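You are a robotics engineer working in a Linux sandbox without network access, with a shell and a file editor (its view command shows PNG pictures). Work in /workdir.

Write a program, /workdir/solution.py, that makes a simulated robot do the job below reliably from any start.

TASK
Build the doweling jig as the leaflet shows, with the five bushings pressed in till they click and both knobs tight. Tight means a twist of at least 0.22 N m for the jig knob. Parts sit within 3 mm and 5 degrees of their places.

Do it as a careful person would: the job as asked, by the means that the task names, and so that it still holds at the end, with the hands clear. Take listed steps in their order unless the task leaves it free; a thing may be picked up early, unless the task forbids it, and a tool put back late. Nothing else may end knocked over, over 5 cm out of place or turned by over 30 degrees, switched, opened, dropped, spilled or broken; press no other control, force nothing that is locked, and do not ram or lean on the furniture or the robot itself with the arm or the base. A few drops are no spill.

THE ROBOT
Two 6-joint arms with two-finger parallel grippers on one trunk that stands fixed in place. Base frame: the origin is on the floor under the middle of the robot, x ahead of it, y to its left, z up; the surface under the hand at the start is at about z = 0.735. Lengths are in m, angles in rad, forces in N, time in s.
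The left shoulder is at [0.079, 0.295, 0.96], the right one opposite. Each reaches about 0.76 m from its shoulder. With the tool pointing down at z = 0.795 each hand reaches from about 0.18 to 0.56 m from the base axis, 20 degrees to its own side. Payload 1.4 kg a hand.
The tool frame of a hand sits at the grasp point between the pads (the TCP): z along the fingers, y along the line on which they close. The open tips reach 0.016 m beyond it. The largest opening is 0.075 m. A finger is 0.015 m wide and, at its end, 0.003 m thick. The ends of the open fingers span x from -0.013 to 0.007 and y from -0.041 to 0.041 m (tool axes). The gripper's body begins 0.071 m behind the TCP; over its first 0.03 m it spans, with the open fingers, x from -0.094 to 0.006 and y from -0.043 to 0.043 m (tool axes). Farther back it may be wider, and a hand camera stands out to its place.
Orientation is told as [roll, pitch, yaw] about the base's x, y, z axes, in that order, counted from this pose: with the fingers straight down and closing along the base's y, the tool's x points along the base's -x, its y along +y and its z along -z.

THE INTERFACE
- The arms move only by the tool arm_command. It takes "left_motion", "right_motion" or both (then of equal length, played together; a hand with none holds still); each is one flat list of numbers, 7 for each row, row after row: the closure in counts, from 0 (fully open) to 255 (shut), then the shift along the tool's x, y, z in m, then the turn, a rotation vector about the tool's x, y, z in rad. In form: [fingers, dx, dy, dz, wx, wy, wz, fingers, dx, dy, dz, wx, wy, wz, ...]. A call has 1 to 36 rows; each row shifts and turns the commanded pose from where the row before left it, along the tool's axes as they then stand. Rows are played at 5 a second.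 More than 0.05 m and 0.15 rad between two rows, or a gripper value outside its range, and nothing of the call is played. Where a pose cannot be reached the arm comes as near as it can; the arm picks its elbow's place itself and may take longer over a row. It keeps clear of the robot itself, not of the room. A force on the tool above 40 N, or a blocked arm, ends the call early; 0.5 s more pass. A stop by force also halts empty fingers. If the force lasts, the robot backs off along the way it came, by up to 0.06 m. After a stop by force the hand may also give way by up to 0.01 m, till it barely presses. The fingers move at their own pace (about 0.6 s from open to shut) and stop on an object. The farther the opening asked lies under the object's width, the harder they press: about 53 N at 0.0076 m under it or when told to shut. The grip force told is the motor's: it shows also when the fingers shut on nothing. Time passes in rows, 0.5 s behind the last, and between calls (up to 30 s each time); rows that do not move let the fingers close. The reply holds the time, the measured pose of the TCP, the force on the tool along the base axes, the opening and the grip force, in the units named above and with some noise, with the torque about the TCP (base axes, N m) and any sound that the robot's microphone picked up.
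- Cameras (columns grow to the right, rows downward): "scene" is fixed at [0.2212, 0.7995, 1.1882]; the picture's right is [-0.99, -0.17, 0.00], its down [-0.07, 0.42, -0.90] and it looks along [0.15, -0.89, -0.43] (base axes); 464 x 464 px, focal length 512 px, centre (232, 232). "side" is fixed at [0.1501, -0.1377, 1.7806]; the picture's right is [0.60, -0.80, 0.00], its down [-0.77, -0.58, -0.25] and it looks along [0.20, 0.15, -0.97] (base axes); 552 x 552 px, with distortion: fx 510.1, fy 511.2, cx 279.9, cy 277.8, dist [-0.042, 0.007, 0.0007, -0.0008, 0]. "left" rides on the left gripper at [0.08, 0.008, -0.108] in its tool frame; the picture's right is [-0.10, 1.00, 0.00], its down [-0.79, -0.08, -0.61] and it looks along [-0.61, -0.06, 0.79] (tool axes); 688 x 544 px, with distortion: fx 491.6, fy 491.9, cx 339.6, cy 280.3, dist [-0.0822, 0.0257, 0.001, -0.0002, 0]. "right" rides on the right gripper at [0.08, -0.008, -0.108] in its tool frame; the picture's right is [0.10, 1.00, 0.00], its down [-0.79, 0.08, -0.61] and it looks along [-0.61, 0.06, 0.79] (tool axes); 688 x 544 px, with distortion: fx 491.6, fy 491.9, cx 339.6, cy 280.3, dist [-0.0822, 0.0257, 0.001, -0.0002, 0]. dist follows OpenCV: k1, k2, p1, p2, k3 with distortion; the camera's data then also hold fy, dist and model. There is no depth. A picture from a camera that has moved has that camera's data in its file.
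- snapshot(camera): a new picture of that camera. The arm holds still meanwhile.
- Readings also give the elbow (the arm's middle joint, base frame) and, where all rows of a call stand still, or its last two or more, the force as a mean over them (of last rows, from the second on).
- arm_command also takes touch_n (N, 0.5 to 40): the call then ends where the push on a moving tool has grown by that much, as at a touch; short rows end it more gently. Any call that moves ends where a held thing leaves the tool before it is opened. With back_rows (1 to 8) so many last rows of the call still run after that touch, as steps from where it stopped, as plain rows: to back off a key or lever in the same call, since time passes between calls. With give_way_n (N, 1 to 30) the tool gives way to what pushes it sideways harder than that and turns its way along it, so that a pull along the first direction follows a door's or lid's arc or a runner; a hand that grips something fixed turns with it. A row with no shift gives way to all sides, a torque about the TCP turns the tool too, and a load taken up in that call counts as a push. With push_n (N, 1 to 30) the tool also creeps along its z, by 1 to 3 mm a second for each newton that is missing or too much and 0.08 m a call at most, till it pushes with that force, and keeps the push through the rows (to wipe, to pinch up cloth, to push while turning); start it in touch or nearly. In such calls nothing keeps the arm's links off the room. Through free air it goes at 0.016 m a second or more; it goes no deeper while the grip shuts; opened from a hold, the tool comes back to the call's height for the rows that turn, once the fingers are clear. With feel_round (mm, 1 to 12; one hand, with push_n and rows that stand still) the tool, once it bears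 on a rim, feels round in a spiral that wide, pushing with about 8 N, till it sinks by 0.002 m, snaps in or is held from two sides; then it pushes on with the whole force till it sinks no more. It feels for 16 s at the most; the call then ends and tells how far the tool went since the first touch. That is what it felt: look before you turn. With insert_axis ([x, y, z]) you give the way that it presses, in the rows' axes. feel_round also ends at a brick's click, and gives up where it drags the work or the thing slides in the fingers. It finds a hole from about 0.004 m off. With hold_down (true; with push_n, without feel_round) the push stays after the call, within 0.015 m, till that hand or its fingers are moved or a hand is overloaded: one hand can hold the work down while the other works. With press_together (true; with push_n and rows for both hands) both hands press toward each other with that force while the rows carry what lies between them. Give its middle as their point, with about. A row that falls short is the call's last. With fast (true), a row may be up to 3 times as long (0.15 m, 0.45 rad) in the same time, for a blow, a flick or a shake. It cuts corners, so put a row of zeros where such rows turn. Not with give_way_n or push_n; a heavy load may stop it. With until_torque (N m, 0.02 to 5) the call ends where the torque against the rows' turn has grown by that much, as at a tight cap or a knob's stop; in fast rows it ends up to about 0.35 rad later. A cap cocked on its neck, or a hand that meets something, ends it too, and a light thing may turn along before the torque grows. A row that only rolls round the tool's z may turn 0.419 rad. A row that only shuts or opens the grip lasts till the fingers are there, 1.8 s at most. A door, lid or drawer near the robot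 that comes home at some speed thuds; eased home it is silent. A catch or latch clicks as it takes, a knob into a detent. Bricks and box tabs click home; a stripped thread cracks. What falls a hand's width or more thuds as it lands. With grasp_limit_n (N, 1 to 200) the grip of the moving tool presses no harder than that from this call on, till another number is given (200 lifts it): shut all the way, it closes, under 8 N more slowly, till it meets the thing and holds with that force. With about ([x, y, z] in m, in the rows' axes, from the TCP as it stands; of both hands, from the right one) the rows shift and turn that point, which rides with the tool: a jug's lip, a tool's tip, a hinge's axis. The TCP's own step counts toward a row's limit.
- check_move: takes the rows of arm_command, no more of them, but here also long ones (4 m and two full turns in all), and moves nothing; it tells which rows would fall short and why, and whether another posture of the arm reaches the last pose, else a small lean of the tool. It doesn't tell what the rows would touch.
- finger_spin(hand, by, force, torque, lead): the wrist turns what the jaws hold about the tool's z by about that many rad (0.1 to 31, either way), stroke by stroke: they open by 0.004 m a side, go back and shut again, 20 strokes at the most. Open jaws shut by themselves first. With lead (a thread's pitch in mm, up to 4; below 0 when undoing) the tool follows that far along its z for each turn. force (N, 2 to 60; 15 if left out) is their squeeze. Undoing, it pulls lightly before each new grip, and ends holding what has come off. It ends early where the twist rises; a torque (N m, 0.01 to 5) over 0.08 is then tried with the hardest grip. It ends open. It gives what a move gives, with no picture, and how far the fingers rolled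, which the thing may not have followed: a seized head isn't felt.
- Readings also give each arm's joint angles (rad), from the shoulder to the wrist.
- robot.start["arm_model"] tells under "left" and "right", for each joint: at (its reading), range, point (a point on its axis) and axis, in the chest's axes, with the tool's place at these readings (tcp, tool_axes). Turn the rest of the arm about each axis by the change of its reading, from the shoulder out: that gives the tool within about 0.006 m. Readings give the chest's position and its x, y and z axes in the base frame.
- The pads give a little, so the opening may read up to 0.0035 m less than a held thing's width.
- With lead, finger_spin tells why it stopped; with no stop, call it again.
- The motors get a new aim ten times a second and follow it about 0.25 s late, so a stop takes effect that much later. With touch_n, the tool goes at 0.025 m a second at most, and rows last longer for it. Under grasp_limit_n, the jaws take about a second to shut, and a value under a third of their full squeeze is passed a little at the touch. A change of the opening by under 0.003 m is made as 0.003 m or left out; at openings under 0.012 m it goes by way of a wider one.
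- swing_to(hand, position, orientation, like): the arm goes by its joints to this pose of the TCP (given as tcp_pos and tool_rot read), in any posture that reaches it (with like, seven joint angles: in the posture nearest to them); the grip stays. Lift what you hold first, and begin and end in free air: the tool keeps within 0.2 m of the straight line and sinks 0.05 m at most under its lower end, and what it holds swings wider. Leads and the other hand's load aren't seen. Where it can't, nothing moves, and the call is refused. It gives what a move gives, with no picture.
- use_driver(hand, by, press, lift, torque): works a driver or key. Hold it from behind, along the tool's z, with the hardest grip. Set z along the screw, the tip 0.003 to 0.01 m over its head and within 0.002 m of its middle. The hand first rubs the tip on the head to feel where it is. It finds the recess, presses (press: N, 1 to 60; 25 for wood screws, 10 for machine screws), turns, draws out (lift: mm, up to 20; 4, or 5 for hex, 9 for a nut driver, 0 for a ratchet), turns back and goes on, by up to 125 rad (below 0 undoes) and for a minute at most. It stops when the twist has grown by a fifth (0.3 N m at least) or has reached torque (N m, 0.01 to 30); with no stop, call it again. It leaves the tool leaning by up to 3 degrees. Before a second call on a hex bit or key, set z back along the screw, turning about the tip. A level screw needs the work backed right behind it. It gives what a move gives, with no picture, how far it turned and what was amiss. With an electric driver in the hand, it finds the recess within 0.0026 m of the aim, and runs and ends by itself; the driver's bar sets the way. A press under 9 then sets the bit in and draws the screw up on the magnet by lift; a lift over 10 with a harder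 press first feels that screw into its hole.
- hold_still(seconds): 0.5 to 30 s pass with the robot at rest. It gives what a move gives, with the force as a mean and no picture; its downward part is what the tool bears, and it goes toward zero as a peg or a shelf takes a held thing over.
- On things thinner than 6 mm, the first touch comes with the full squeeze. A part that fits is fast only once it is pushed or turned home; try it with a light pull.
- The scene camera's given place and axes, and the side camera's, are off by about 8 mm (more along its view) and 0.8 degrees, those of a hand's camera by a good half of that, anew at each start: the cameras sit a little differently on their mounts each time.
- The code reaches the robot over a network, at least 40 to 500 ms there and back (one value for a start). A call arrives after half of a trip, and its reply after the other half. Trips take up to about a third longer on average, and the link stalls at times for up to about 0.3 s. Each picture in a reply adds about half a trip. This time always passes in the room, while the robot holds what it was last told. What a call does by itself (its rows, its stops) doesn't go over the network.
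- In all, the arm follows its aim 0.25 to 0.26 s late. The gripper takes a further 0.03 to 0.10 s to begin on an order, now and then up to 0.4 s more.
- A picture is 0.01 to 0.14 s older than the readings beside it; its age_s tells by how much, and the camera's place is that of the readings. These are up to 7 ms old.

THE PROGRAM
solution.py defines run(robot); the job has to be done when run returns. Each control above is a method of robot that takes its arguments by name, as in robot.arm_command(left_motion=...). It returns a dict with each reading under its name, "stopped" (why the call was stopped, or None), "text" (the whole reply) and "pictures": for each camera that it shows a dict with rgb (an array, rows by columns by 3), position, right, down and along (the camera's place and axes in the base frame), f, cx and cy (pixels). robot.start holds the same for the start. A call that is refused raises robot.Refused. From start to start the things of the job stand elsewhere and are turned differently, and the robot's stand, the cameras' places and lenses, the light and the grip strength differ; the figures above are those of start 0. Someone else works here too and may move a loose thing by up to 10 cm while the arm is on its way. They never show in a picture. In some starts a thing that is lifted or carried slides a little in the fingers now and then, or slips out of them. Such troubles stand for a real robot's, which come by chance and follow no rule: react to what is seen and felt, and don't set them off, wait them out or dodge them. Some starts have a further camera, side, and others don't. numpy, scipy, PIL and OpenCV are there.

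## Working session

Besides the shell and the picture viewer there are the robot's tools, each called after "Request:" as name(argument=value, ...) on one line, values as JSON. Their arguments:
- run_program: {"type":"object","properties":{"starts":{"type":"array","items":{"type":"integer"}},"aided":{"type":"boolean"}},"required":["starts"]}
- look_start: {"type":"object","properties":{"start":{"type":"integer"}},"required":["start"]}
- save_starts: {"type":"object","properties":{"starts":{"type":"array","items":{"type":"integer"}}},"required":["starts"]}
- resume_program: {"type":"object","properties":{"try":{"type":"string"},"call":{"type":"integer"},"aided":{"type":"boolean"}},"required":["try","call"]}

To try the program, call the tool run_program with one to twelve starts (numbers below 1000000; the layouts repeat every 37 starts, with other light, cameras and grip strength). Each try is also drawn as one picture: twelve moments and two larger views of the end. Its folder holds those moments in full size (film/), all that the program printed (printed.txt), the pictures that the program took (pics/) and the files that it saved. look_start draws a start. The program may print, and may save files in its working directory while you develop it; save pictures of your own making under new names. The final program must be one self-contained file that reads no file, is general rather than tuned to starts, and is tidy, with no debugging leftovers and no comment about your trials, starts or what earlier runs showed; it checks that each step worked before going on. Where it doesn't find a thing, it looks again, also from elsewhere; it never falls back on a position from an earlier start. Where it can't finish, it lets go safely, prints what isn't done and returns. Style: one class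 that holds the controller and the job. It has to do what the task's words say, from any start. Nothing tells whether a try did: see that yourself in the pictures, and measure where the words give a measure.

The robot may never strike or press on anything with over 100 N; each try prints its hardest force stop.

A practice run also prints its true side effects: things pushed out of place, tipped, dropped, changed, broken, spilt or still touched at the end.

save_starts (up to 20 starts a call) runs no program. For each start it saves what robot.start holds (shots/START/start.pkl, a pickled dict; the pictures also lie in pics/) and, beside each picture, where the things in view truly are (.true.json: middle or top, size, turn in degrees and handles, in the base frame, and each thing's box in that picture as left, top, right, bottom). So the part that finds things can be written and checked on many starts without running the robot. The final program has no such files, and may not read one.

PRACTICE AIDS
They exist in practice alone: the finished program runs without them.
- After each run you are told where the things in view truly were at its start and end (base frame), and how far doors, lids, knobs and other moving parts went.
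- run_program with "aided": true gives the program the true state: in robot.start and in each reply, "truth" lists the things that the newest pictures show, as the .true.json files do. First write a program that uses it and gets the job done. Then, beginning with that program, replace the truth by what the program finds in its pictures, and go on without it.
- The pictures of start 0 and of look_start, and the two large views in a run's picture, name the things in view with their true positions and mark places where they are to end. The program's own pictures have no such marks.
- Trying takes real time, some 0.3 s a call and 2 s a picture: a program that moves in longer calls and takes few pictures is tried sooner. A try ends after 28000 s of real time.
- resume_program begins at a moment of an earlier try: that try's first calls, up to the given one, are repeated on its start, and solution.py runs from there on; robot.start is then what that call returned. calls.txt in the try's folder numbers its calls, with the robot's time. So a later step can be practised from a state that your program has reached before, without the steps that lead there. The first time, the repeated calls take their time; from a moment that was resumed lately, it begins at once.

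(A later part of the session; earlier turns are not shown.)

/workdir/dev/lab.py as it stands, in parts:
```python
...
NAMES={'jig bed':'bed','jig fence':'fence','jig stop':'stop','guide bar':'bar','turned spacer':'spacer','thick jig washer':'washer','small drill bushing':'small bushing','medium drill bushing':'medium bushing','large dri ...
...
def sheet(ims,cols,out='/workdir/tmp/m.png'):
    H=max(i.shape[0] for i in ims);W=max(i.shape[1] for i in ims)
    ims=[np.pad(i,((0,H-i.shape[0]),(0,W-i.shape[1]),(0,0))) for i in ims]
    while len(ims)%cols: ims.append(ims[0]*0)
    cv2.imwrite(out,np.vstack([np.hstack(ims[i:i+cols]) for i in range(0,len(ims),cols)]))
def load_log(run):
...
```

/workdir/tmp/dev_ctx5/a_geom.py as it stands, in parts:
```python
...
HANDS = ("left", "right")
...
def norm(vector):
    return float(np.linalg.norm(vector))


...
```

View /workdir/start0/pics/000_side.png

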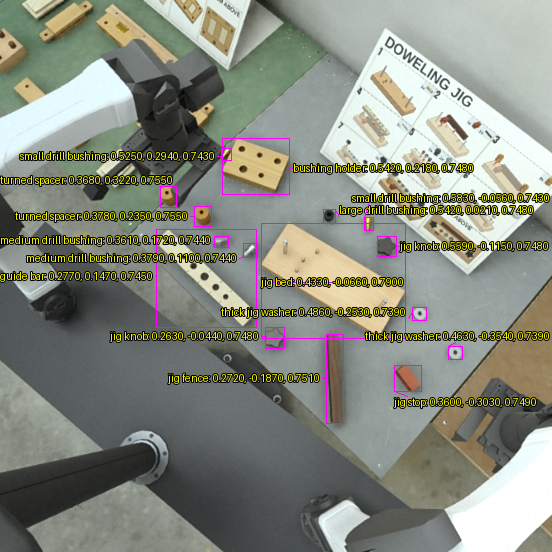

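```bash
cd /workdir; ls runs/017_start0 | head -30; ls runs/017_start0/film; cut -c1-200 runs/017_start1/printed.txt | grep -v "sight " | head -150
```

```text
calls.txt
cp141.pkl
cp184.pkl
cp214.pkl
cp260.pkl
cp334.pkl
cp455.pkl
cp533.pkl
film
film.png
log.pkl
pics
printed.txt
solution.py
v036.jpg
v073.jpg
v144.jpg
v159.jpg
v161.jpg
v183.jpg
v187.jpg
v199.jpg
v203.jpg
v213.jpg
v218.jpg
v229.jpg
v233.jpg
v259.jpg
v263.jpg
v276.jpg
00_0s.png
01_25s.png
02_78s.png
03_118s.png
04_171s.png
05_214s.png
06_294s.png
07_369s.png
08_456s.png
09_632s.png
10_779s.png
11_930s.png
[18 23s]   found bar 0.79 [ 331.2  -103.45  735.09]
[18 23s]   found holder 0.83 [462.43 107.79 735.  ]
[18 23s]   found fence 0.92 [572.21 -52.86 735.  ]
[18 23s]   found small bushing 0.63 [ 270.14 -153.07  743.33]
[18 23s]   found medium bushing 0.58 [670.63 114.06 744.8 ]
[18 23s]   found large bushing 0.84 [297.28 110.69 750.99]
[18 23s]   found small bushing 0.66 [388.04  86.16 743.2 ]
[18 23s]   found washer 0.85 [ 482.37 -413.41  734.87]
[18 23s]   found washer 0.77 [ 566.29 -303.98  735.  ]
[18 23s]   found knob 0.85 [ 572.29 -398.43  735.  ]
[18 23s]   found stop 0.71 [ 335.29 -289.57  735.  ]
[18 23s]   found knob 0.72 [ 351.5  -424.93  735.  ]
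[18 23s]   found spacer 0.94 [321.14 193.36 735.  ]
[18 23s]   found spacer 0.95 [552.    94.79 735.  ]
[22 60s]   look_at [ 0.23 -0.21  0.74] 0.1 ['right']
[22 60s]    sightings [ 0.23 -0.21] [('medium', 0.15)]
[26 67s]   look_at [0.39 0.36 0.74] 0.1 ['left']
[26 67s]    sightings [0.39 0.36] [('medium', 0.01)]
[29 71s]   look_at [0.69 0.35 0.74] 0.1 ['left']
[29 71s]    sightings [0.69 0.35] [('medium', -0.0)]
[32 75s]   look_at [0.22 0.34 0.74] 0.1 ['left']
[32 75s]    sightings [0.22 0.34] [('medium', 0.17)]
[36 83s]   look_at [ 0.49 -0.34  0.74] 0.1 ['right']
[36 83s]    sightings [ 0.49 -0.34] [('medium', 0.35)]
[40 92s]   look_at [0.77 0.2  0.74] 0.1 ['left']
[40 92s]    sightings [0.77 0.2 ] [('medium', 0.23)]
[43 97s]   look_at [0.33 0.35 0.74] 0.1 ['left']
[43 97s]    sightings [0.33 0.35] [('medium', 0.04)]
[47 106s]   look_at [ 0.62 -0.29  0.74] 0.1 ['right']
[47 106s]    sightings [ 0.62 -0.29] [('medium', -0.02)]
[47 106s] survey 198 s real; lacking ['medium bushing']
[48 110s]   ! arm_command None ['left hand out of reach, approached as far as the arm can: row 13 (row 13: joint 4 at its end (1 is at the shoulder); short by 0.006 m and 0.07 rad)']
[69 152s]   look_at [ 0.23 -0.21  0.74] 0.1 ['right']
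[69 152s]    sightings [ 0.23 -0.21] [('medium', 0.38)]
[73 158s]   look_at [0.22 0.35 0.74] 0.1 ['left']
[73 158s]    sightings [0.22 0.35] [('medium', -0.02)]
[76 162s]   look_at [0.39 0.36 0.74] 0.1 ['left']
[76 162s]    sightings [0.39 0.36] [('medium', 0.0)]
[79 165s]   look_at [0.24 0.3  0.74] 0.1 ['left']
[79 165s]    sightings [0.24 0.3 ] [('medium', 0.02)]
[82 170s]   look_at [0.73 0.21 0.74] 0.1 ['left']
[82 170s]    sightings [0.73 0.21] [('medium', 0.01)]
[85 174s]   look_at [0.29 0.36 0.74] 0.1 ['left']
[85 174s]    sightings [0.29 0.36] [('medium', 0.09)]
[88 177s]   look_at [0.34 0.35 0.74] 0.1 ['left']
[88 177s]    sightings [0.34 0.35] [('medium', 0.1)]
[92 186s]   look_at [ 0.63 -0.05  0.74] 0.1 ['right']
[92 186s]    sightings [ 0.63 -0.05] [('medium', 0.08)]
[92 186s] survey 114 s real; lacking ['medium bushing']
[93 189s]   ! arm_command None ['right hand out of reach, approached as far as the arm can: row 11 (row 11: joint 4 at its end (1 is at the shoulder); short by 0.01 m and 0.017 rad)']
[96 192s]   ! arm_command None ['left hand out of reach, approached as far as the arm can: row 4 (row 4: joint 4 at its end (1 is at the shoulder); short by 0.018 m and 0.122 rad)']
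[102 200s]   ! arm_command None ['left hand out of reach, approached as far as the arm can: row 2 (row 2: joint 4 at its end (1 is at the shoulder); short by 0.023 m and 0.035 rad)']
[105 202s]   ! arm_command None ['left hand out of reach, approached as far as the arm can: row 2 (row 2: joint 4 at its end (1 is at the shoulder); short by 0.012 m and 0.14 rad)']
[114 232s]   look_at [ 0.23 -0.21  0.74] 0.1 ['right']
[114 232s]    sightings [ 0.23 -0.21] [('medium', 0.39)]
[118 239s]   look_at [0.39 0.36 0.74] 0.1 ['left']
[118 239s]    sightings [0.39 0.36] [('medium', -0.01)]
[122 244s]   look_at [0.69 0.35 0.74] 0.1 ['left']
[122 244s]    sightings [0.69 0.35] [('medium', 0.0)]
[126 253s]   look_at [ 0.57 -0.5   0.74] 0.1 ['right']
[126 253s]    sightings [ 0.57 -0.5 ] [('medium', -1.0)]
[127 255s]   ! arm_command None ['right hand out of reach, approached as far as the arm can: row 4 (row 4: joint 6 at its end (1 is at the shoulder); short by 0.024 m and 0.0 rad)']
[129 256s]   look_at [ 0.62 -0.21  0.74] 0.1 ['right']
[129 256s]    sightings [ 0.62 -0.21] [('medium', -0.01)]
[133 263s]   look_at [0.22 0.28 0.74] 0.1 ['left']
[133 263s]    sightings [0.22 0.28] [('medium', 0.03)]
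[136 267s]   look_at [0.34 0.35 0.74] 0.1 ['left']
[136 267s]    sightings [0.34 0.35] [('medium', 0.02)]
[140 274s]   look_at [ 0.63 -0.09  0.74] 0.1 ['right']
[140 274s]    sightings [ 0.63 -0.09] [('medium', -0.01)]
[140 274s] survey 132 s real; lacking ['medium bushing']
[140 274s] == checkpoint stop
[140 274s] plan stop right cost 0.2 stage False lean 20>20 roll 0 aslant 0 1s
[143 279s]   refind stop 0.81 TRUE [0.339, -0.299, 0.749] y1.0 t0
[147 285s]   picked stop width 21.1/22 58.1
[164 306s]   feed 6 calls from [-0.62 -0.6  14.13] [-0.26  0.22 -0.01] to [ 0.13  0.82 -0.03] [0.0, 0.0, 2.4] TRUE [0.428, -0.143, 0.781] y94.0 t0
[168 311s] == checkpoint fence
[168 311s] plan fence right cost 1.9 stage False lean 13>5 roll 12 aslant 0 1s
[171 317s]   refind fence 0.8 TRUE [0.584, -0.071, 0.751] y-87.0 t0
[181 330s]   picked fence width 19.4/20 57.9
[203 368s]   feed 13 calls from [ 0.07  0.6  17.16] [-0.05 -0.09  0.17] to [-0.96 -0.46  0.28] [-1.8, -1.0, 2.3] TRUE [0.476, -0.209, 0.784] y-86.0 t1
[207 372s] == checkpoint spacer
[207 372s] plan spacer left cost 0.4 stage False lean 25>25 roll 0 aslant 0 1s
[211 380s]   refind spacer 0.81 TRUE [0.339, 0.183, 0.755] y-156.0 t0
[215 386s]   picked spacer width 27.0/30 58.0
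[239 415s]   feed 12 calls from [ 0.73 -0.31 79.83] [-0.07 -0.22 -0.15] to [-0.2   0.51 -0.27] [0.9, -1.9, 1.8] TRUE [0.432, -0.102, 0.787] y-167.0 t1
[243 419s] == checkpoint spacer
[243 419s] plan spacer right cost 1.2 stage False lean 45>45 roll 0 aslant 0 0s
[247 430s]   refind spacer 0.37 TRUE [0.568, 0.077, 0.755] y174.0 t0
[253 439s]   picked spacer width 28.8/30 58.2
[280 472s]   feed 15 calls from [ 0.15 -0.01 79.54] [-0.12  0.03 -0.02] to [-0.34  0.26  1.06] [-1.6, 0.9, 0.3] TRUE [0.449, -0.322, 0.788] y-150.0 t0
[284 477s] == checkpoint bar
[284 477s] plan bar right cost 0.0 stage False lean 0>0 roll 0 aslant 0 1s
[287 482s]   refind bar 0.74 TRUE [0.341, -0.114, 0.745] y88.0 t0
[294 492s]   picked bar width 37.4/38 57.7
[295 493s]   ! arm_command stopped in row 4 (right hand): the held thing left the tool; the commanded pose is now the measured one ['stopped in row 4 (right hand): the held thing left the tool; the co
[296 495s] MISHAP the bar slipped out
Trying again: the bar slipped out.
[301 500s]   look_at [ 0.33 -0.1   0.73] 0.2 ['right']
[301 500s]   found bar 0.79 [352.72 -96.29 735.05]
[301 500s] plan bar right cost 1.4 stage False lean 0>0 roll 0 aslant 0 0s
[304 506s]   refind bar 0.63 TRUE [0.363, -0.108, 0.745] y90.0 t0
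[312 517s]   picked bar width 37.4/38 58.1
[328 539s]   feed 10 calls from [ 0.44  0.22 39.89] [-0.04 -0.32 -0.1 ] to [ 0.19 -0.21  0.65] [0.3, -0.1, -0.5] TRUE [0.442, -0.211, 0.817] y-86.0 t0
[332 544s] == checkpoint small bushing
[332 544s] plan small bushing right cost 1.3 stage False lean 14>65 roll 0 aslant 0 2s
[335 550s]   refind small bushing -1.0 TRUE [0.323, -0.213, 0.743] y154.0 t79
[335 550s]   picked small bushing width 38.5/17 0.1
[335 550s] MISHAP the small bushing is not where it was
Trying again: the small bushing is not where it was.
[340 557s]   look_at [ 0.27 -0.15  0.73] 0.2 ['right']
[340 557s]    sightings [ 0.23 -0.22] [('medium', 0.48), ('medium', 0.08), ('small ', -0.03)]
[340 557s]    sightings [ 0.32 -0.21] [('small ', 0.54), ('small ', 0.15), ('medium', 0.04)]
[340 557s]    sightings [ 0.4 -0.3] [('medium', 0.24), ('small ', 0.05), ('small ', -1.0)]
[340 557s]    sightings [ 0.19 -0.18] [('medium', 0.28), ('small ', 0.06), ('medium', -0.05)]
[340 557s]    sightings [ 0.18 -0.27] [('medium', 0.18), ('medium', 0.08), ('small ', -0.02)]
[340 557s]    sightings [ 0.17 -0.39] [('medium', 0.26), ('medium', 0.2), ('small ', 0.09)]
[340 557s]    sightings [ 0.18 -0.35] [('medium', 0.26), ('medium', 0.14), ('small ', 0.08)]
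[340 557s]    sightings [ 0.39 -0.17] [('small ', -1.0), ('small ', -1.0), ('medium', -1.0)]
[340 557s]    sightings [ 0.39 -0.19] [('small ', -1.0), ('small ', -1.0), ('medium', -1.0)]
[340 557s]    sightings [ 0.38 -0.07] [('small ', -1.0), ('small ', -1.0), ('medium', -1.0)]
[343 563s]   look_at [ 0.32 -0.21  0.74] 0.1 ['right']
[343 563s]    sightings [ 0.32 -0.21] [('small ', 0.65), ('small ', 0.13), ('medium', 0.01)]
[343 563s]   found small bushing 0.65 [ 316.6  -207.43  743.3 ]
[346 567s]   look_at [ 0.23 -0.21  0.74] 0.1 ['right']
[346 567s]    sightings [ 0.23 -0.21] [('medium', 0.38), ('medium', -0.01)]
[346 567s] plan small bushing right cost 0.9 stage False lean 39>40 roll 0 aslant 0 3s
[349 576s]   refind small bushing 0.5 TRUE [0.323, -0.213, 0.743] y154.0 t79
[358 588s]   picked small bushing width 15.4/17 57.6
[380 630s]   feed 14 calls from [ 0.18  0.11 17.93] [-0.14 -0.25 -0.08] to [-0.05  0.63  5.39] [-0.2, 0.2, -0.5] TRUE [0.437, -0.15, 0.836] y36.0 t4
[390 642s]   press 8 [0.5, 1.1, 7.2] [-0.16 -0.89 -0.9 ] lean 0
[391 643s]   press 16 [0.5, 1.5, 15.5] [-0.63 -1.09 -2.21] lean 0
[392 645s]   press 22 [0.6, 0.2, 19.7] [-1.43 -1.41 -3.11] lean 0
[393 646s]   ! arm_command None ['heard: snap']
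[393 646s]   press 27 [-1.3, -0.7, 24.9] [-2.51 -2.52 -5.8 ] lean 0
[394 648s] == checkpoint medium bushing
[394 648s] plan medium bushing left cost 3.6 stage False lean 40>41 roll 0 aslant 0 0s
[398 656s]   refind medium bushing 0.42 TRUE [0.688, 0.091, 0.744] y-34.0 t79
[408 669s]   picked medium bushing width 19.4/23 57.6
[428 695s]   feed 10 calls from [ 0.46  0.29 17.88] [ 0.13  0.36 -0.15] to [ 0.25 -0.02  6.4 ] [-0.8, 2.0, 0.1] TRUE [0.439, -0.179, 0.831] y-178.0 t5
[440 716s]   press 8 [-0.4, -1.0, 6.1] [ 0.42 -0.68 -0.7 ] lean 0
[441 717s]   press 16 [-0.2, 0.1, 14.1] [ 0.02 -0.2  -2.21] lean 0
[442 718s]   press 22 [-1.4, -0.4, 19.7] [-0.13 -0.7  -2.91] lean 0
[443 720s]   ! arm_command None ['heard: snap']
[443 720s]   press 27 [-0.2, -1.3, 25.0] [-0.21 -0.7  -4.71] lean 0
[444 721s] == checkpoint large bushing
[444 721s] plan large bushing right cost 0.0 stage False lean 0>0 roll 0 aslant 0 1s
[447 729s]   refind large bushing 0.77 TRUE [0.313, 0.102, 0.748] y144.0 t0
[457 742s]   picked large bushing width 21.4/23 58.2
[466 753s]   feed 4 calls from [-0.04 -0.44 18.97] [-0.02  0.53 -0.29] to [-0.44  0.12  2.63] [0.2, -0.3, 0.4] TRUE [0.44, -0.212, 0.827] y60.0 t2
```

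```bash
cd /workdir; for s in 0 1 14 20; do echo == $s; awk '/checkpoint bar/{f=1} /checkpoint small/{f=0} f' runs/017_start$s/printed.txt | cut -c1-150 | head -24; done; cat tmp/lead.py; cat tmp/rel.py; cat tmp/evr.sh
```

```text
== 0
[334 584s] == checkpoint bar
[334 584s] plan bar right cost 0.1 stage False lean 15>15 roll 0 aslant 0 0s
[338 596s]   sight bar 0.97 in tool [ 0.48 -0.   -0.99] [-0.05 -0.03  0.03]
[338 596s]   refind bar 0.72 TRUE [0.277, 0.147, 0.745] y-96.0 t0
[348 610s]   picked bar width 37.4/38 53.1
[351 614s]   sight bed 0.98 in tool [-1.83 -0.25  0.56] [-0.23  0.17 -2.  ]
[351 614s]   sight bar 0.90 in tool [-0.08 -0.02 -0.39] [ 0.02  0.04 -0.11]
[354 618s]   sight bed 0.91 in tool [0.2  1.34 1.09] [-0.29  0.13 -0.53]
[354 618s]   sight bar 0.91 in tool [-0.03  0.01  0.04] [-0.01 -0.03  0.01]
[369 650s]   feed 14 calls from [-0.31  0.39 38.44] [ 0.02 -0.11 -0.09] to [ 2.64  0.38 37.58] [-1.3, -0.5, 3.5] TRUE [0.426, -0.066, 0.854] y-83.0 t1
[373 654s]   sight bed 0.98 in tool [-0.21 -0.23  0.01] [-0.01  0.02 -0.26]
[373 654s]   sight bar 0.90 in tool [-0.   -0.02 -0.06] [ 0.03 -0.14 -0.02]
[377 658s]   sight bed 0.90 in tool [-1.02  0.88 -0.63] [-0.08 -0.02 -0.33]
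[377 658s]   sight bar 0.91 in tool [ 0.01 -0.01 -0.01] [ 0.04  0.   -0.01]
[396 695s]   feed 14 calls from [-0.65 -0.2  37.58] [-0.05  0.11  0.1 ] to [-0.53  0.01 36.47] [1.3, -0.5, 2.5] TRUE [0.423, -0.067, 0.854] y-83.0 t0
[400 699s]   sight bed 0.99 in tool [-0.24 -0.51 -0.06] [ 0.02  0.02 -0.28]
[400 699s]   sight bar 0.90 in tool [ 0.04  0.   -0.02] [ 0.    0.16 -0.  ]
[404 703s]   sight bed 0.99 in tool [-0.15  0.26  0.12] [-0.06  0.03 -0.21]
[404 703s]   sight bar 0.90 in tool [ 0.02 -0.01 -0.03] [0.02 0.   0.  ]
[424 741s]   feed 16 calls from [-0.27  0.08 40.11] [0.08 0.03 0.13] to [-1.34  0.48 28.54] [0.0, 2.3, 2.4] TRUE [0.423, -0.064, 0.847] y-82.0 t4
[428 745s]   sight bed 0.90 in tool [-1.73 -2.46 -0.03] [ 0.    0.11 -1.96]
[428 745s]   sight bar 0.90 in tool [ 0.85  0.02 -0.42] [0.18 4.32 0.26]
[432 750s]   sight bed 0.92 in tool [-1.03 -0.08  0.45] [-0.23  0.07 -1.16]
[432 750s]   sight bar 0.92 in tool [ 0.02 -0.01 -0.04] [0.02 0.01 0.01]
== 1
[284 477s] == checkpoint bar
[284 477s] plan bar right cost 0.0 stage False lean 0>0 roll 0 aslant 0 1s
[287 482s]   sight bar 0.97 in tool [ 0.04 -0.18 -0.39] [ 0.02 -0.1   0.04]
[287 482s]   refind bar 0.74 TRUE [0.341, -0.114, 0.745] y88.0 t0
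[294 492s]   picked bar width 37.4/38 57.7
[295 493s]   ! arm_command stopped in row 4 (right hand): the held thing left the tool; the commanded pose is now the measured one ['stopped in row 4 
[296 495s] MISHAP the bar slipped out
Trying again: the bar slipped out.
[301 500s]   look_at [ 0.33 -0.1   0.73] 0.2 ['right']
[301 500s]   sight bar 0.99 in tool [ 0.31 -0.14 -0.27] [ 0.12  0.01 -0.31]
[301 500s]   found bar 0.79 [352.72 -96.29 735.05]
[301 500s] plan bar right cost 1.4 stage False lean 0>0 roll 0 aslant 0 0s
[304 506s]   sight bar 0.97 in tool [ 0.12  0.25 -0.26] [-0.01 -0.13  0.23]
[304 506s]   refind bar 0.63 TRUE [0.363, -0.108, 0.745] y90.0 t0
[312 517s]   picked bar width 37.4/38 58.1
[315 524s]   sight bed 0.96 in tool [ 0.29  0.08 -0.25] [0.   0.1  0.12]
[315 524s]   sight bar 0.89 in tool [-0.07  0.    2.35] [-0.11 -2.55 -0.03]
[318 527s]   sight bed 0.96 in tool [0.1  0.18 0.22] [-0.01  0.02 -0.02]
[318 527s]   sight bar 0.89 in tool [-0.05  0.04  0.09] [-0.11 -0.11 -0.  ]
[328 539s]   feed 10 calls from [ 0.44  0.22 39.89] [-0.04 -0.32 -0.1 ] to [ 0.19 -0.21  0.65] [0.3, -0.1, -0.5] TRUE [0.442, -0.211, 0.817] y-86.0 t0
[331 542s]   sight bar 0.91 in tool [-0.25  0.08 -0.43] [-0.02  0.07 -0.02]
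== 14
[297 428s] == checkpoint bar
[297 428s] plan bar right cost 0.0 stage False lean 0>0 roll 0 aslant 0 1s
[300 436s]   sight bar 0.97 in tool [ 0.43  0.13 -0.51] [ 0.01  0.09 -0.02]
[300 436s]   refind bar 0.62 TRUE [0.312, -0.127, 0.745] y-98.0 t0
[306 443s]   picked bar width 37.4/38 50.8
[309 446s]   sight bed 0.96 in tool [ 0.29 -1.15  0.16] [ 0.13  0.05 -0.1 ]
[309 446s]   sight bar 0.90 in tool [ 0.01  0.   -0.64] [ 0.07 -0.01  0.09]
[311 448s]   sight bed 0.96 in tool [ 0.37 -0.65 -0.24] [0.09 0.05 0.04]
[311 448s]   sight bar 0.87 in tool [-0.17 -0.04  0.15] [ 0.09 -0.18 -0.03]
[327 470s]   feed 15 calls from [-0.17 -0.28 38.77] [ 0.2  -0.18  0.08] to [-0.44 -0.18  1.34] [-1.0, 1.5, 1.4] TRUE [0.424, -0.139, 0.819] y-96.0 t1
[330 472s]   sight bar 0.86 in tool [-1.2   0.49  0.28] [-0.02 -0.05 -0.11]
== 20
[314 451s] == checkpoint bar
[314 451s] plan bar right cost 0.2 stage False lean 20>20 roll 0 aslant 0 0s
[318 462s]   sight bar 0.97 in tool [ 0.21 -0.04 -0.42] [-0.09  0.11 -0.27]
[318 462s]   refind bar 0.8 TRUE [0.326, -0.008, 0.745] y87.0 t0
[324 468s]   picked bar width 37.5/38 55.8
[327 472s]   sight bed 0.96 in tool [ 0.94 -0.16 -0.03] [-0.    0.09  0.04]
[327 472s]   sight bar 0.91 in tool [ 1.14  0.02 -0.5 ] [ 0.07 -0.    0.06]
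[331 475s]   sight bed 0.96 in tool [-0.1   0.06  0.05] [-0.02  0.01 -0.09]
[331 475s]   sight bar 0.91 in tool [ 0.02 -0.02 -0.03] [ 0.04  0.01 -0.  ]
[359 516s]   feed 28 calls from [ 0.04 -0.36 38.66] [ 0.05  0.14 -0.14] to [0.18 0.12 1.48] [-2.1, -0.8, 1.2] TRUE [0.474, -0.039, 0.819] y84.0 t1
[362 518s]   sight bar 0.87 in tool [-0.64  0.39 -0.15] [-0.    0.1  -0.12]
exec(open('/workdir/dev/lab.py').read())
run,hand,a,b=sys.argv[1],sys.argv[2],int(sys.argv[3]),int(sys.argv[4]); L=load_log(run)
def rt(o): r,p,y=o[hand+'_tool_rot']; return pose(o[hand+'_tcp_pos'],rot_z(y)@rot_y(p)@rot_x(r)@DOWN)
C=rt(L[0][3])
for n,call,kw,o in L[1:]:
    if call!='arm_command': continue
    rows=np.reshape(kw.get(hand+'_motion',[]),(-1,7))
    for r in rows: C=C@pose(r[1:4],rot(r[4:]))
    t=twist_between(rt(o),C); ex=[l[:330] for l in o['text'].split('\n') if 'reach' in l or 'stopped' in l]
    if a<=n<=b and (len(rows) or ex): print(n,len(rows),t[:3]/MM,t[3:]/DEG,ex)
    if len(rows) and (o['stopped'] or f'{hand} hand out of reach' in o['text']): C=rt(o)
# rel.py run name n0 n1 : true pose of a thing in the true bed frame, call by call
exec(open('/workdir/dev/lab.py').read())
run,name,a,b=sys.argv[1],sys.argv[2],int(sys.argv[3]),int(sys.argv[4]); hand=sys.argv[5]; bed=None
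for n,call,kw,o in load_log(run):
    T=o.get('truth') or []
    bed=next((t for t in T if t['name']=='jig bed'),bed)
    if a<=n<=b:
        B=pose((*bed['centre'][:2],TABLE),rot_z(bed['yaw']*DEG)); c=[t for t in T if name in t['name']]
        tcp=np.array(o.get(hand+'_tcp_pos',[0,0,0])); 
        if c: t=min(c,key=lambda t:norm(t['centre']-tcp)); s=f"{local(B,t['centre'])/MM} yaw {t['yaw']-bed['yaw']} tilt {t['tilt']}"
        else: s=''
        print(n,call[:4],len(kw.get(hand+'_motion',[]))//7,s,'bed',bed['centre'][:2],bed['yaw'],'tcp',tcp*1000,o.get(hand+'_force'))
export OMP_NUM_THREADS=1 OPENCV_FOR_THREADS_NUM=1; cd /workdir; python3 tmp/ev.py $1 0 $2 & python3 tmp/ev.py $1 1 $2; wait; python3 tmp/evs.py $1
```

```bash
cd /workdir; python3 - <<'E'
exec(open('/workdir/dev/lab.py').read())
sheet([cv2.imread(f'runs/017_start0/v{n}.jpg') for n in (351,354)]+[cv2.imread(f'runs/017_start14/v{n}.jpg') for n in (309,311)],2)
E
python3 tmp/rel.py 017_start0 'guide bar' 325 375 right | cut -c1-160 | awk 'NR%3==0'
```

```text
327 arm_ 0 [-225.7  -135.85   10.  ] yaw -11.0 tilt 0 bed [0.432, -0.066] -85.0 tcp [ 244.7 -423.   985.2] [0.2, 0.0, 0.5]
330 arm_ 0 [-225.7  -135.85   10.  ] yaw -11.0 tilt 0 bed [0.432, -0.066] -85.0 tcp [ 244.7 -423.   985.2] [0.2, -0.2, 0.0]
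333 snap 0 [-225.7  -135.85   10.  ] yaw -11.0 tilt 0 bed [0.432, -0.066] -85.0 tcp [0 0 0] None
336 arm_ 23 [-226.07 -134.45   10.  ] yaw -13.0 tilt 0 bed [0.438, -0.061] -83.0 tcp [274.5 156.2 809.3] [1.1, 0.5, 0.7]
339 arm_ 3 [-226.07 -134.45   10.  ] yaw -13.0 tilt 0 bed [0.438, -0.061] -83.0 tcp [275.6 153.1 768.9] [-0.7, -1.4, 0.7]
342 arm_ 2 [-226.07 -134.45   10.  ] yaw -13.0 tilt 0 bed [0.438, -0.061] -83.0 tcp [274.9 153.6 768.6] [0.1, 0.2, -1.1]
345 arm_ 2 [-226.07 -134.45   10.  ] yaw -13.0 tilt 0 bed [0.438, -0.061] -83.0 tcp [275.5 153.7 761.1] [-1.9, -4.3, 0.2]
348 arm_ 3 [-220.36 -137.17   53.  ] yaw -13.0 tilt 1 bed [0.438, -0.061] -83.0 tcp [273.2 148.1 804.8] [-0.6, 1.2, -3.0]
351 snap 0 [  4.25 -14.63 130.  ] yaw -2.0 tilt 0 bed [0.438, -0.061] -83.0 tcp [0 0 0] None
354 snap 0 [  3.38 -13.51 123.  ] yaw 0.0 tilt 1 bed [0.438, -0.061] -83.0 tcp [0 0 0] None
357 arm_ 2 [  3.26 -14.5  119.  ] yaw 0.0 tilt 0 bed [0.438, -0.061] -83.0 tcp [425.9 -63.3 864.4] [-1.6, -1.1, 1.6]
360 arm_ 35 [  0.64 -11.16 119.  ] yaw 1.0 tilt 1 bed [0.438, -0.061] -83.0 tcp [428.9 -61.2 864.3] [-1.8, -1.6, 1.4]
363 arm_ 2 [  0.64 -11.16 119.  ] yaw 1.0 tilt 1 bed [0.438, -0.061] -83.0 tcp [428.5 -61.5 864.2] [-0.1, 0.6, 3.3]
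366 arm_ 2 [  4.75 -18.72 119.  ] yaw 0.0 tilt 1 bed [0.438, -0.061] -83.0 tcp [421.5 -65.2 864.1] [-1.7, -1.4, 2.3]
369 arm_ 2 [  3.5  -12.52 119.  ] yaw 0.0 tilt 1 bed [0.438, -0.061] -83.0 tcp [428.3 -63.  864.1] [-1.3, -0.5, 3.5]
372 arm_ 2 [  3.26 -14.5  125.  ] yaw 1.0 tilt 0 bed [0.438, -0.061] -83.0 tcp [426.3 -63.5 870.9] [0.0, 0.0, -0.9]
375 arm_ 2 [  3.26 -14.5  123.  ] yaw 0.0 tilt 0 bed [0.438, -0.061] -83.0 tcp [425.8 -63.6 868.8] [-1.1, -0.2, -2.0]
```

View /workdir/tmp/m.png

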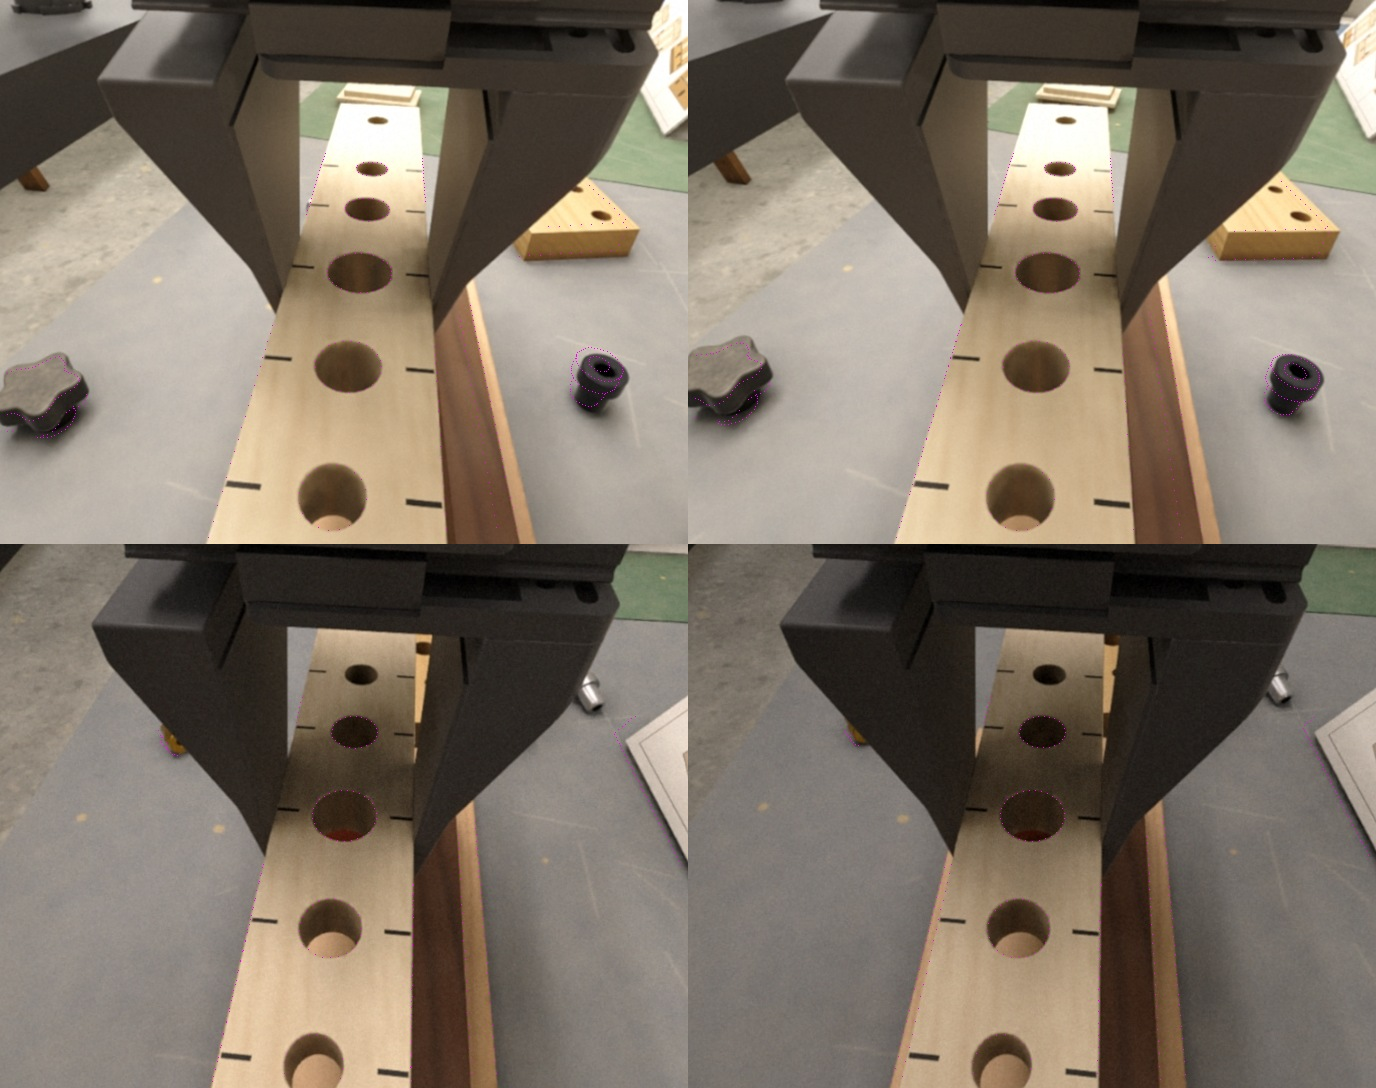

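```bash
cd /workdir; cat > tmp/jumps.py <<'E'
# jumps.py run... : moves of things that no hand was near
exec(open('/workdir/dev/lab.py').read())
for run in sys.argv[1:]:
    known=[]; print('==',run); tcp={}
    for n,call,kw,o in load_log(run):
        for h in HANDS:
            if h+'_tcp_pos' in o: tcp[h]=np.array(o[h+'_tcp_pos'])
        T=o.get('truth') or []
        for name in set(t['name'] for t in T):
            if name not in NAMES: continue
            now=[t for t in T if t['name']==name]; old=[k for k in known if k['name']==name]
            for t in now:
                c=np.array(t['centre']); k=min(old,key=lambda k:norm(c-k['centre']),default=None)
                cap=2 if NAMES[name] in('spacer','washer','knob','small bushing','medium bushing') else 1
                if k is None or (len(old)<cap and norm(c-k['centre'])>.02): known.append(dict(t,n=n)); old.append(known[-1]); continue
                d=norm(c-k['centre']); near=min(norm(c-p) for p in tcp.values())
                if d>.004 and near>.05: print(n,f"t={o.get('t',0):.0f}",name,k['centre'],'->',t['centre'],'last seen',k['n'],f'hand {near:.2f}',t['tilt'])
                k.update(t,n=n)
E
python3 tmp/jumps.py 017_start0 017_start1 017_start14 017_start20 | cut -c1-170 | head -60
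```

```text
== 017_start0
275 t=500 turned spacer [0.439, -0.174, 0.884] -> [0.416, 0.043, 0.787] last seen 274 hand 0.24 0
276 t=0 turned spacer [0.437, -0.173, 0.871] -> [0.416, 0.043, 0.787] last seen 275 hand 0.24 0
277 t=502 turned spacer [0.437, -0.173, 0.871] -> [0.416, 0.043, 0.787] last seen 276 hand 0.24 0
278 t=503 turned spacer [0.434, -0.175, 0.864] -> [0.416, 0.043, 0.787] last seen 277 hand 0.24 0
279 t=504 turned spacer [0.433, -0.176, 0.865] -> [0.416, 0.043, 0.787] last seen 278 hand 0.24 0
280 t=0 turned spacer [0.433, -0.177, 0.868] -> [0.416, 0.043, 0.787] last seen 279 hand 0.24 0
281 t=506 turned spacer [0.433, -0.177, 0.868] -> [0.416, 0.043, 0.787] last seen 280 hand 0.24 0
282 t=508 turned spacer [0.434, -0.176, 0.867] -> [0.416, 0.043, 0.787] last seen 281 hand 0.24 0
283 t=509 turned spacer [0.433, -0.175, 0.866] -> [0.416, 0.043, 0.787] last seen 282 hand 0.24 0
284 t=510 turned spacer [0.433, -0.175, 0.866] -> [0.416, 0.043, 0.787] last seen 283 hand 0.24 0
285 t=511 turned spacer [0.434, -0.176, 0.867] -> [0.416, 0.043, 0.787] last seen 284 hand 0.24 0
286 t=513 turned spacer [0.434, -0.177, 0.866] -> [0.416, 0.043, 0.787] last seen 285 hand 0.24 0
287 t=514 turned spacer [0.434, -0.176, 0.863] -> [0.416, 0.043, 0.787] last seen 286 hand 0.24 0
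288 t=515 turned spacer [0.434, -0.176, 0.862] -> [0.416, 0.043, 0.787] last seen 287 hand 0.24 0
289 t=516 turned spacer [0.434, -0.176, 0.861] -> [0.416, 0.043, 0.787] last seen 288 hand 0.24 0
290 t=518 turned spacer [0.435, -0.176, 0.861] -> [0.416, 0.043, 0.787] last seen 289 hand 0.24 0
291 t=519 turned spacer [0.435, -0.176, 0.861] -> [0.416, 0.043, 0.787] last seen 290 hand 0.24 0
292 t=520 turned spacer [0.435, -0.176, 0.857] -> [0.416, 0.043, 0.787] last seen 291 hand 0.24 0
293 t=521 turned spacer [0.434, -0.176, 0.857] -> [0.416, 0.043, 0.787] last seen 292 hand 0.24 0
294 t=522 turned spacer [0.434, -0.176, 0.856] -> [0.416, 0.043, 0.787] last seen 293 hand 0.24 0
295 t=524 turned spacer [0.434, -0.176, 0.856] -> [0.416, 0.043, 0.787] last seen 294 hand 0.24 0
296 t=525 turned spacer [0.435, -0.176, 0.856] -> [0.416, 0.043, 0.787] last seen 295 hand 0.24 0
297 t=526 turned spacer [0.435, -0.176, 0.856] -> [0.416, 0.043, 0.787] last seen 296 hand 0.24 0
298 t=534 turned spacer [0.434, -0.176, 0.856] -> [0.416, 0.043, 0.787] last seen 297 hand 0.24 0
299 t=535 turned spacer [0.434, -0.176, 0.856] -> [0.416, 0.043, 0.787] last seen 298 hand 0.24 0
300 t=536 turned spacer [0.434, -0.176, 0.852] -> [0.416, 0.043, 0.787] last seen 299 hand 0.24 0
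301 t=538 turned spacer [0.434, -0.176, 0.85] -> [0.416, 0.043, 0.787] last seen 300 hand 0.23 0
302 t=539 turned spacer [0.434, -0.176, 0.849] -> [0.416, 0.043, 0.787] last seen 301 hand 0.24 0
303 t=540 turned spacer [0.434, -0.176, 0.849] -> [0.416, 0.043, 0.787] last seen 302 hand 0.24 0
304 t=541 turned spacer [0.434, -0.176, 0.849] -> [0.416, 0.043, 0.787] last seen 303 hand 0.24 0
305 t=542 turned spacer [0.434, -0.176, 0.849] -> [0.416, 0.043, 0.787] last seen 304 hand 0.23 0
306 t=550 turned spacer [0.434, -0.176, 0.848] -> [0.416, 0.043, 0.787] last seen 305 hand 0.23 0
307 t=551 turned spacer [0.433, -0.176, 0.847] -> [0.416, 0.043, 0.787] last seen 306 hand 0.23 0
308 t=553 turned spacer [0.433, -0.176, 0.847] -> [0.416, 0.043, 0.787] last seen 307 hand 0.23 0
309 t=554 turned spacer [0.433, -0.176, 0.847] -> [0.416, 0.043, 0.787] last seen 308 hand 0.23 0
310 t=555 turned spacer [0.433, -0.176, 0.847] -> [0.416, 0.043, 0.787] last seen 309 hand 0.23 0
311 t=556 turned spacer [0.433, -0.176, 0.845] -> [0.416, 0.043, 0.787] last seen 310 hand 0.23 0
312 t=557 turned spacer [0.433, -0.176, 0.843] -> [0.416, 0.043, 0.787] last seen 311 hand 0.23 0
313 t=559 turned spacer [0.433, -0.176, 0.84] -> [0.416, 0.043, 0.787] last seen 312 hand 0.23 0
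314 t=560 turned spacer [0.434, -0.176, 0.839] -> [0.416, 0.043, 0.787] last seen 313 hand 0.23 0
315 t=561 turned spacer [0.433, -0.176, 0.832] -> [0.416, 0.043, 0.787] last seen 314 hand 0.23 0
316 t=562 turned spacer [0.433, -0.176, 0.83] -> [0.416, 0.043, 0.787] last seen 315 hand 0.23 0
317 t=563 turned spacer [0.434, -0.176, 0.829] -> [0.416, 0.043, 0.787] last seen 316 hand 0.23 0
318 t=565 turned spacer [0.433, -0.176, 0.825] -> [0.416, 0.043, 0.787] last seen 317 hand 0.23 0
319 t=566 turned spacer [0.434, -0.176, 0.822] -> [0.416, 0.043, 0.787] last seen 318 hand 0.23 0
320 t=567 turned spacer [0.434, -0.176, 0.821] -> [0.416, 0.043, 0.787] last seen 319 hand 0.23 0
321 t=568 turned spacer [0.434, -0.176, 0.82] -> [0.416, 0.043, 0.787] last seen 320 hand 0.23 0
322 t=570 turned spacer [0.434, -0.176, 0.816] -> [0.416, 0.043, 0.787] last seen 321 hand 0.23 0
323 t=571 turned spacer [0.434, -0.176, 0.815] -> [0.416, 0.043, 0.787] last seen 322 hand 0.23 0
324 t=572 turned spacer [0.433, -0.176, 0.813] -> [0.416, 0.043, 0.787] last seen 323 hand 0.23 0
325 t=573 turned spacer [0.433, -0.176, 0.81] -> [0.416, 0.043, 0.787] last seen 324 hand 0.23 0
326 t=574 turned spacer [0.433, -0.176, 0.806] -> [0.416, 0.043, 0.787] last seen 325 hand 0.22 0
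327 t=576 turned spacer [0.433, -0.176, 0.803] -> [0.416, 0.043, 0.787] last seen 326 hand 0.22 0
328 t=577 turned spacer [0.434, -0.176, 0.799] -> [0.416, 0.043, 0.787] last seen 327 hand 0.22 0
329 t=578 turned spacer [0.434, -0.176, 0.796] -> [0.416, 0.043, 0.787] last seen 328 hand 0.22 0
330 t=579 turned spacer [0.434, -0.176, 0.792] -> [0.416, 0.043, 0.787] last seen 329 hand 0.22 0
331 t=580 turned spacer [0.434, -0.176, 0.789] -> [0.416, 0.043, 0.787] last seen 330 hand 0.22 0
332 t=582 turned spacer [0.434, -0.176, 0.787] -> [0.416, 0.043, 0.787] last seen 331 hand 0.22 0
333 t=0 turned spacer [0.434, -0.176, 0.787] -> [0.416, 0.043, 0.787] last seen 332 hand 0.22 0Traceback (most recent call last):
  File "/workdir/tmp/jumps.py", line 17, in <module>
    if d>.004 and near>.05: print(n,f"t={o.get('t',0):.0f}",name,k['centre'],'->',t['centre'],'last seen',k['n'],f'hand {near:.2f}',t['tilt'])
                            ~~~~~^^^^^^^^^^^^^^^^^^^^^^^^^^^^^^^^^^^^^^^^^^^^^^^^^^^^^^^^^^^^^^^^^^^^^^^^^^^^^^^^^^^^^^^^^^^^^^^^^^^^^^^^^^^^^
BrokenPipeError: [Errno 32] Broken pipe
```

```bash
cd /workdir; cat > tmp/jumps.py <<'E'
# jumps.py run... : new places of things that no hand was near
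exec(open('/workdir/dev/lab.py').read())
for run in sys.argv[1:]:
    seen={}; print('==',run); tcp={}
    for n,call,kw,o in load_log(run):
        for h in HANDS:
            if h+'_tcp_pos' in o: tcp[h]=np.array(o[h+'_tcp_pos'])
        for t in o.get('truth') or []:
            if t['name'] not in NAMES: continue
            c=np.array(t['centre']); old=seen.setdefault(t['name'],[]); near=min(norm(c-p) for p in tcp.values())
            d=min([norm(c-k) for k in old],default=0)
            if d>.004 and near>.06 and n>0: print(n,f"t={o.get('t',0):.0f}",t['name'],t['centre'],f'moved {d*1000:.0f} hand {near:.2f}',t['tilt'])
            if d>.002 or not old: old.append(c)
E
python3 tmp/jumps.py 017_start0 017_start1 017_start14 017_start20 | cut -c1-170 | head -40
```

```text
== 017_start0
335 t=589 jig bed [0.438, -0.061, 0.79] moved 7 hand 0.45 0
335 t=589 jig fence [0.466, -0.058, 0.783] moved 8 hand 0.47 0
335 t=589 jig stop [0.414, 0.007, 0.781] moved 6 hand 0.49 0
335 t=589 turned spacer [0.417, 0.047, 0.787] moved 4 hand 0.46 0
335 t=589 turned spacer [0.445, -0.171, 0.787] moved 12 hand 0.38 0
420 t=737 jig bed [0.434, -0.062, 0.79] moved 4 hand 0.07 0
420 t=737 jig fence [0.462, -0.058, 0.783] moved 4 hand 0.08 0
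420 t=737 turned spacer [0.409, 0.045, 0.787] moved 6 hand 0.13 0
== 017_start1
295 t=493 guide bar [0.363, -0.108, 0.745] moved 23 hand 0.15 0
333 t=549 small drill bushing [0.311, -0.195, 0.744] moved 50 hand 0.07 90
334 t=550 small drill bushing [0.323, -0.213, 0.743] moved 22 hand 0.08 79
== 017_start14
== 017_start20
```

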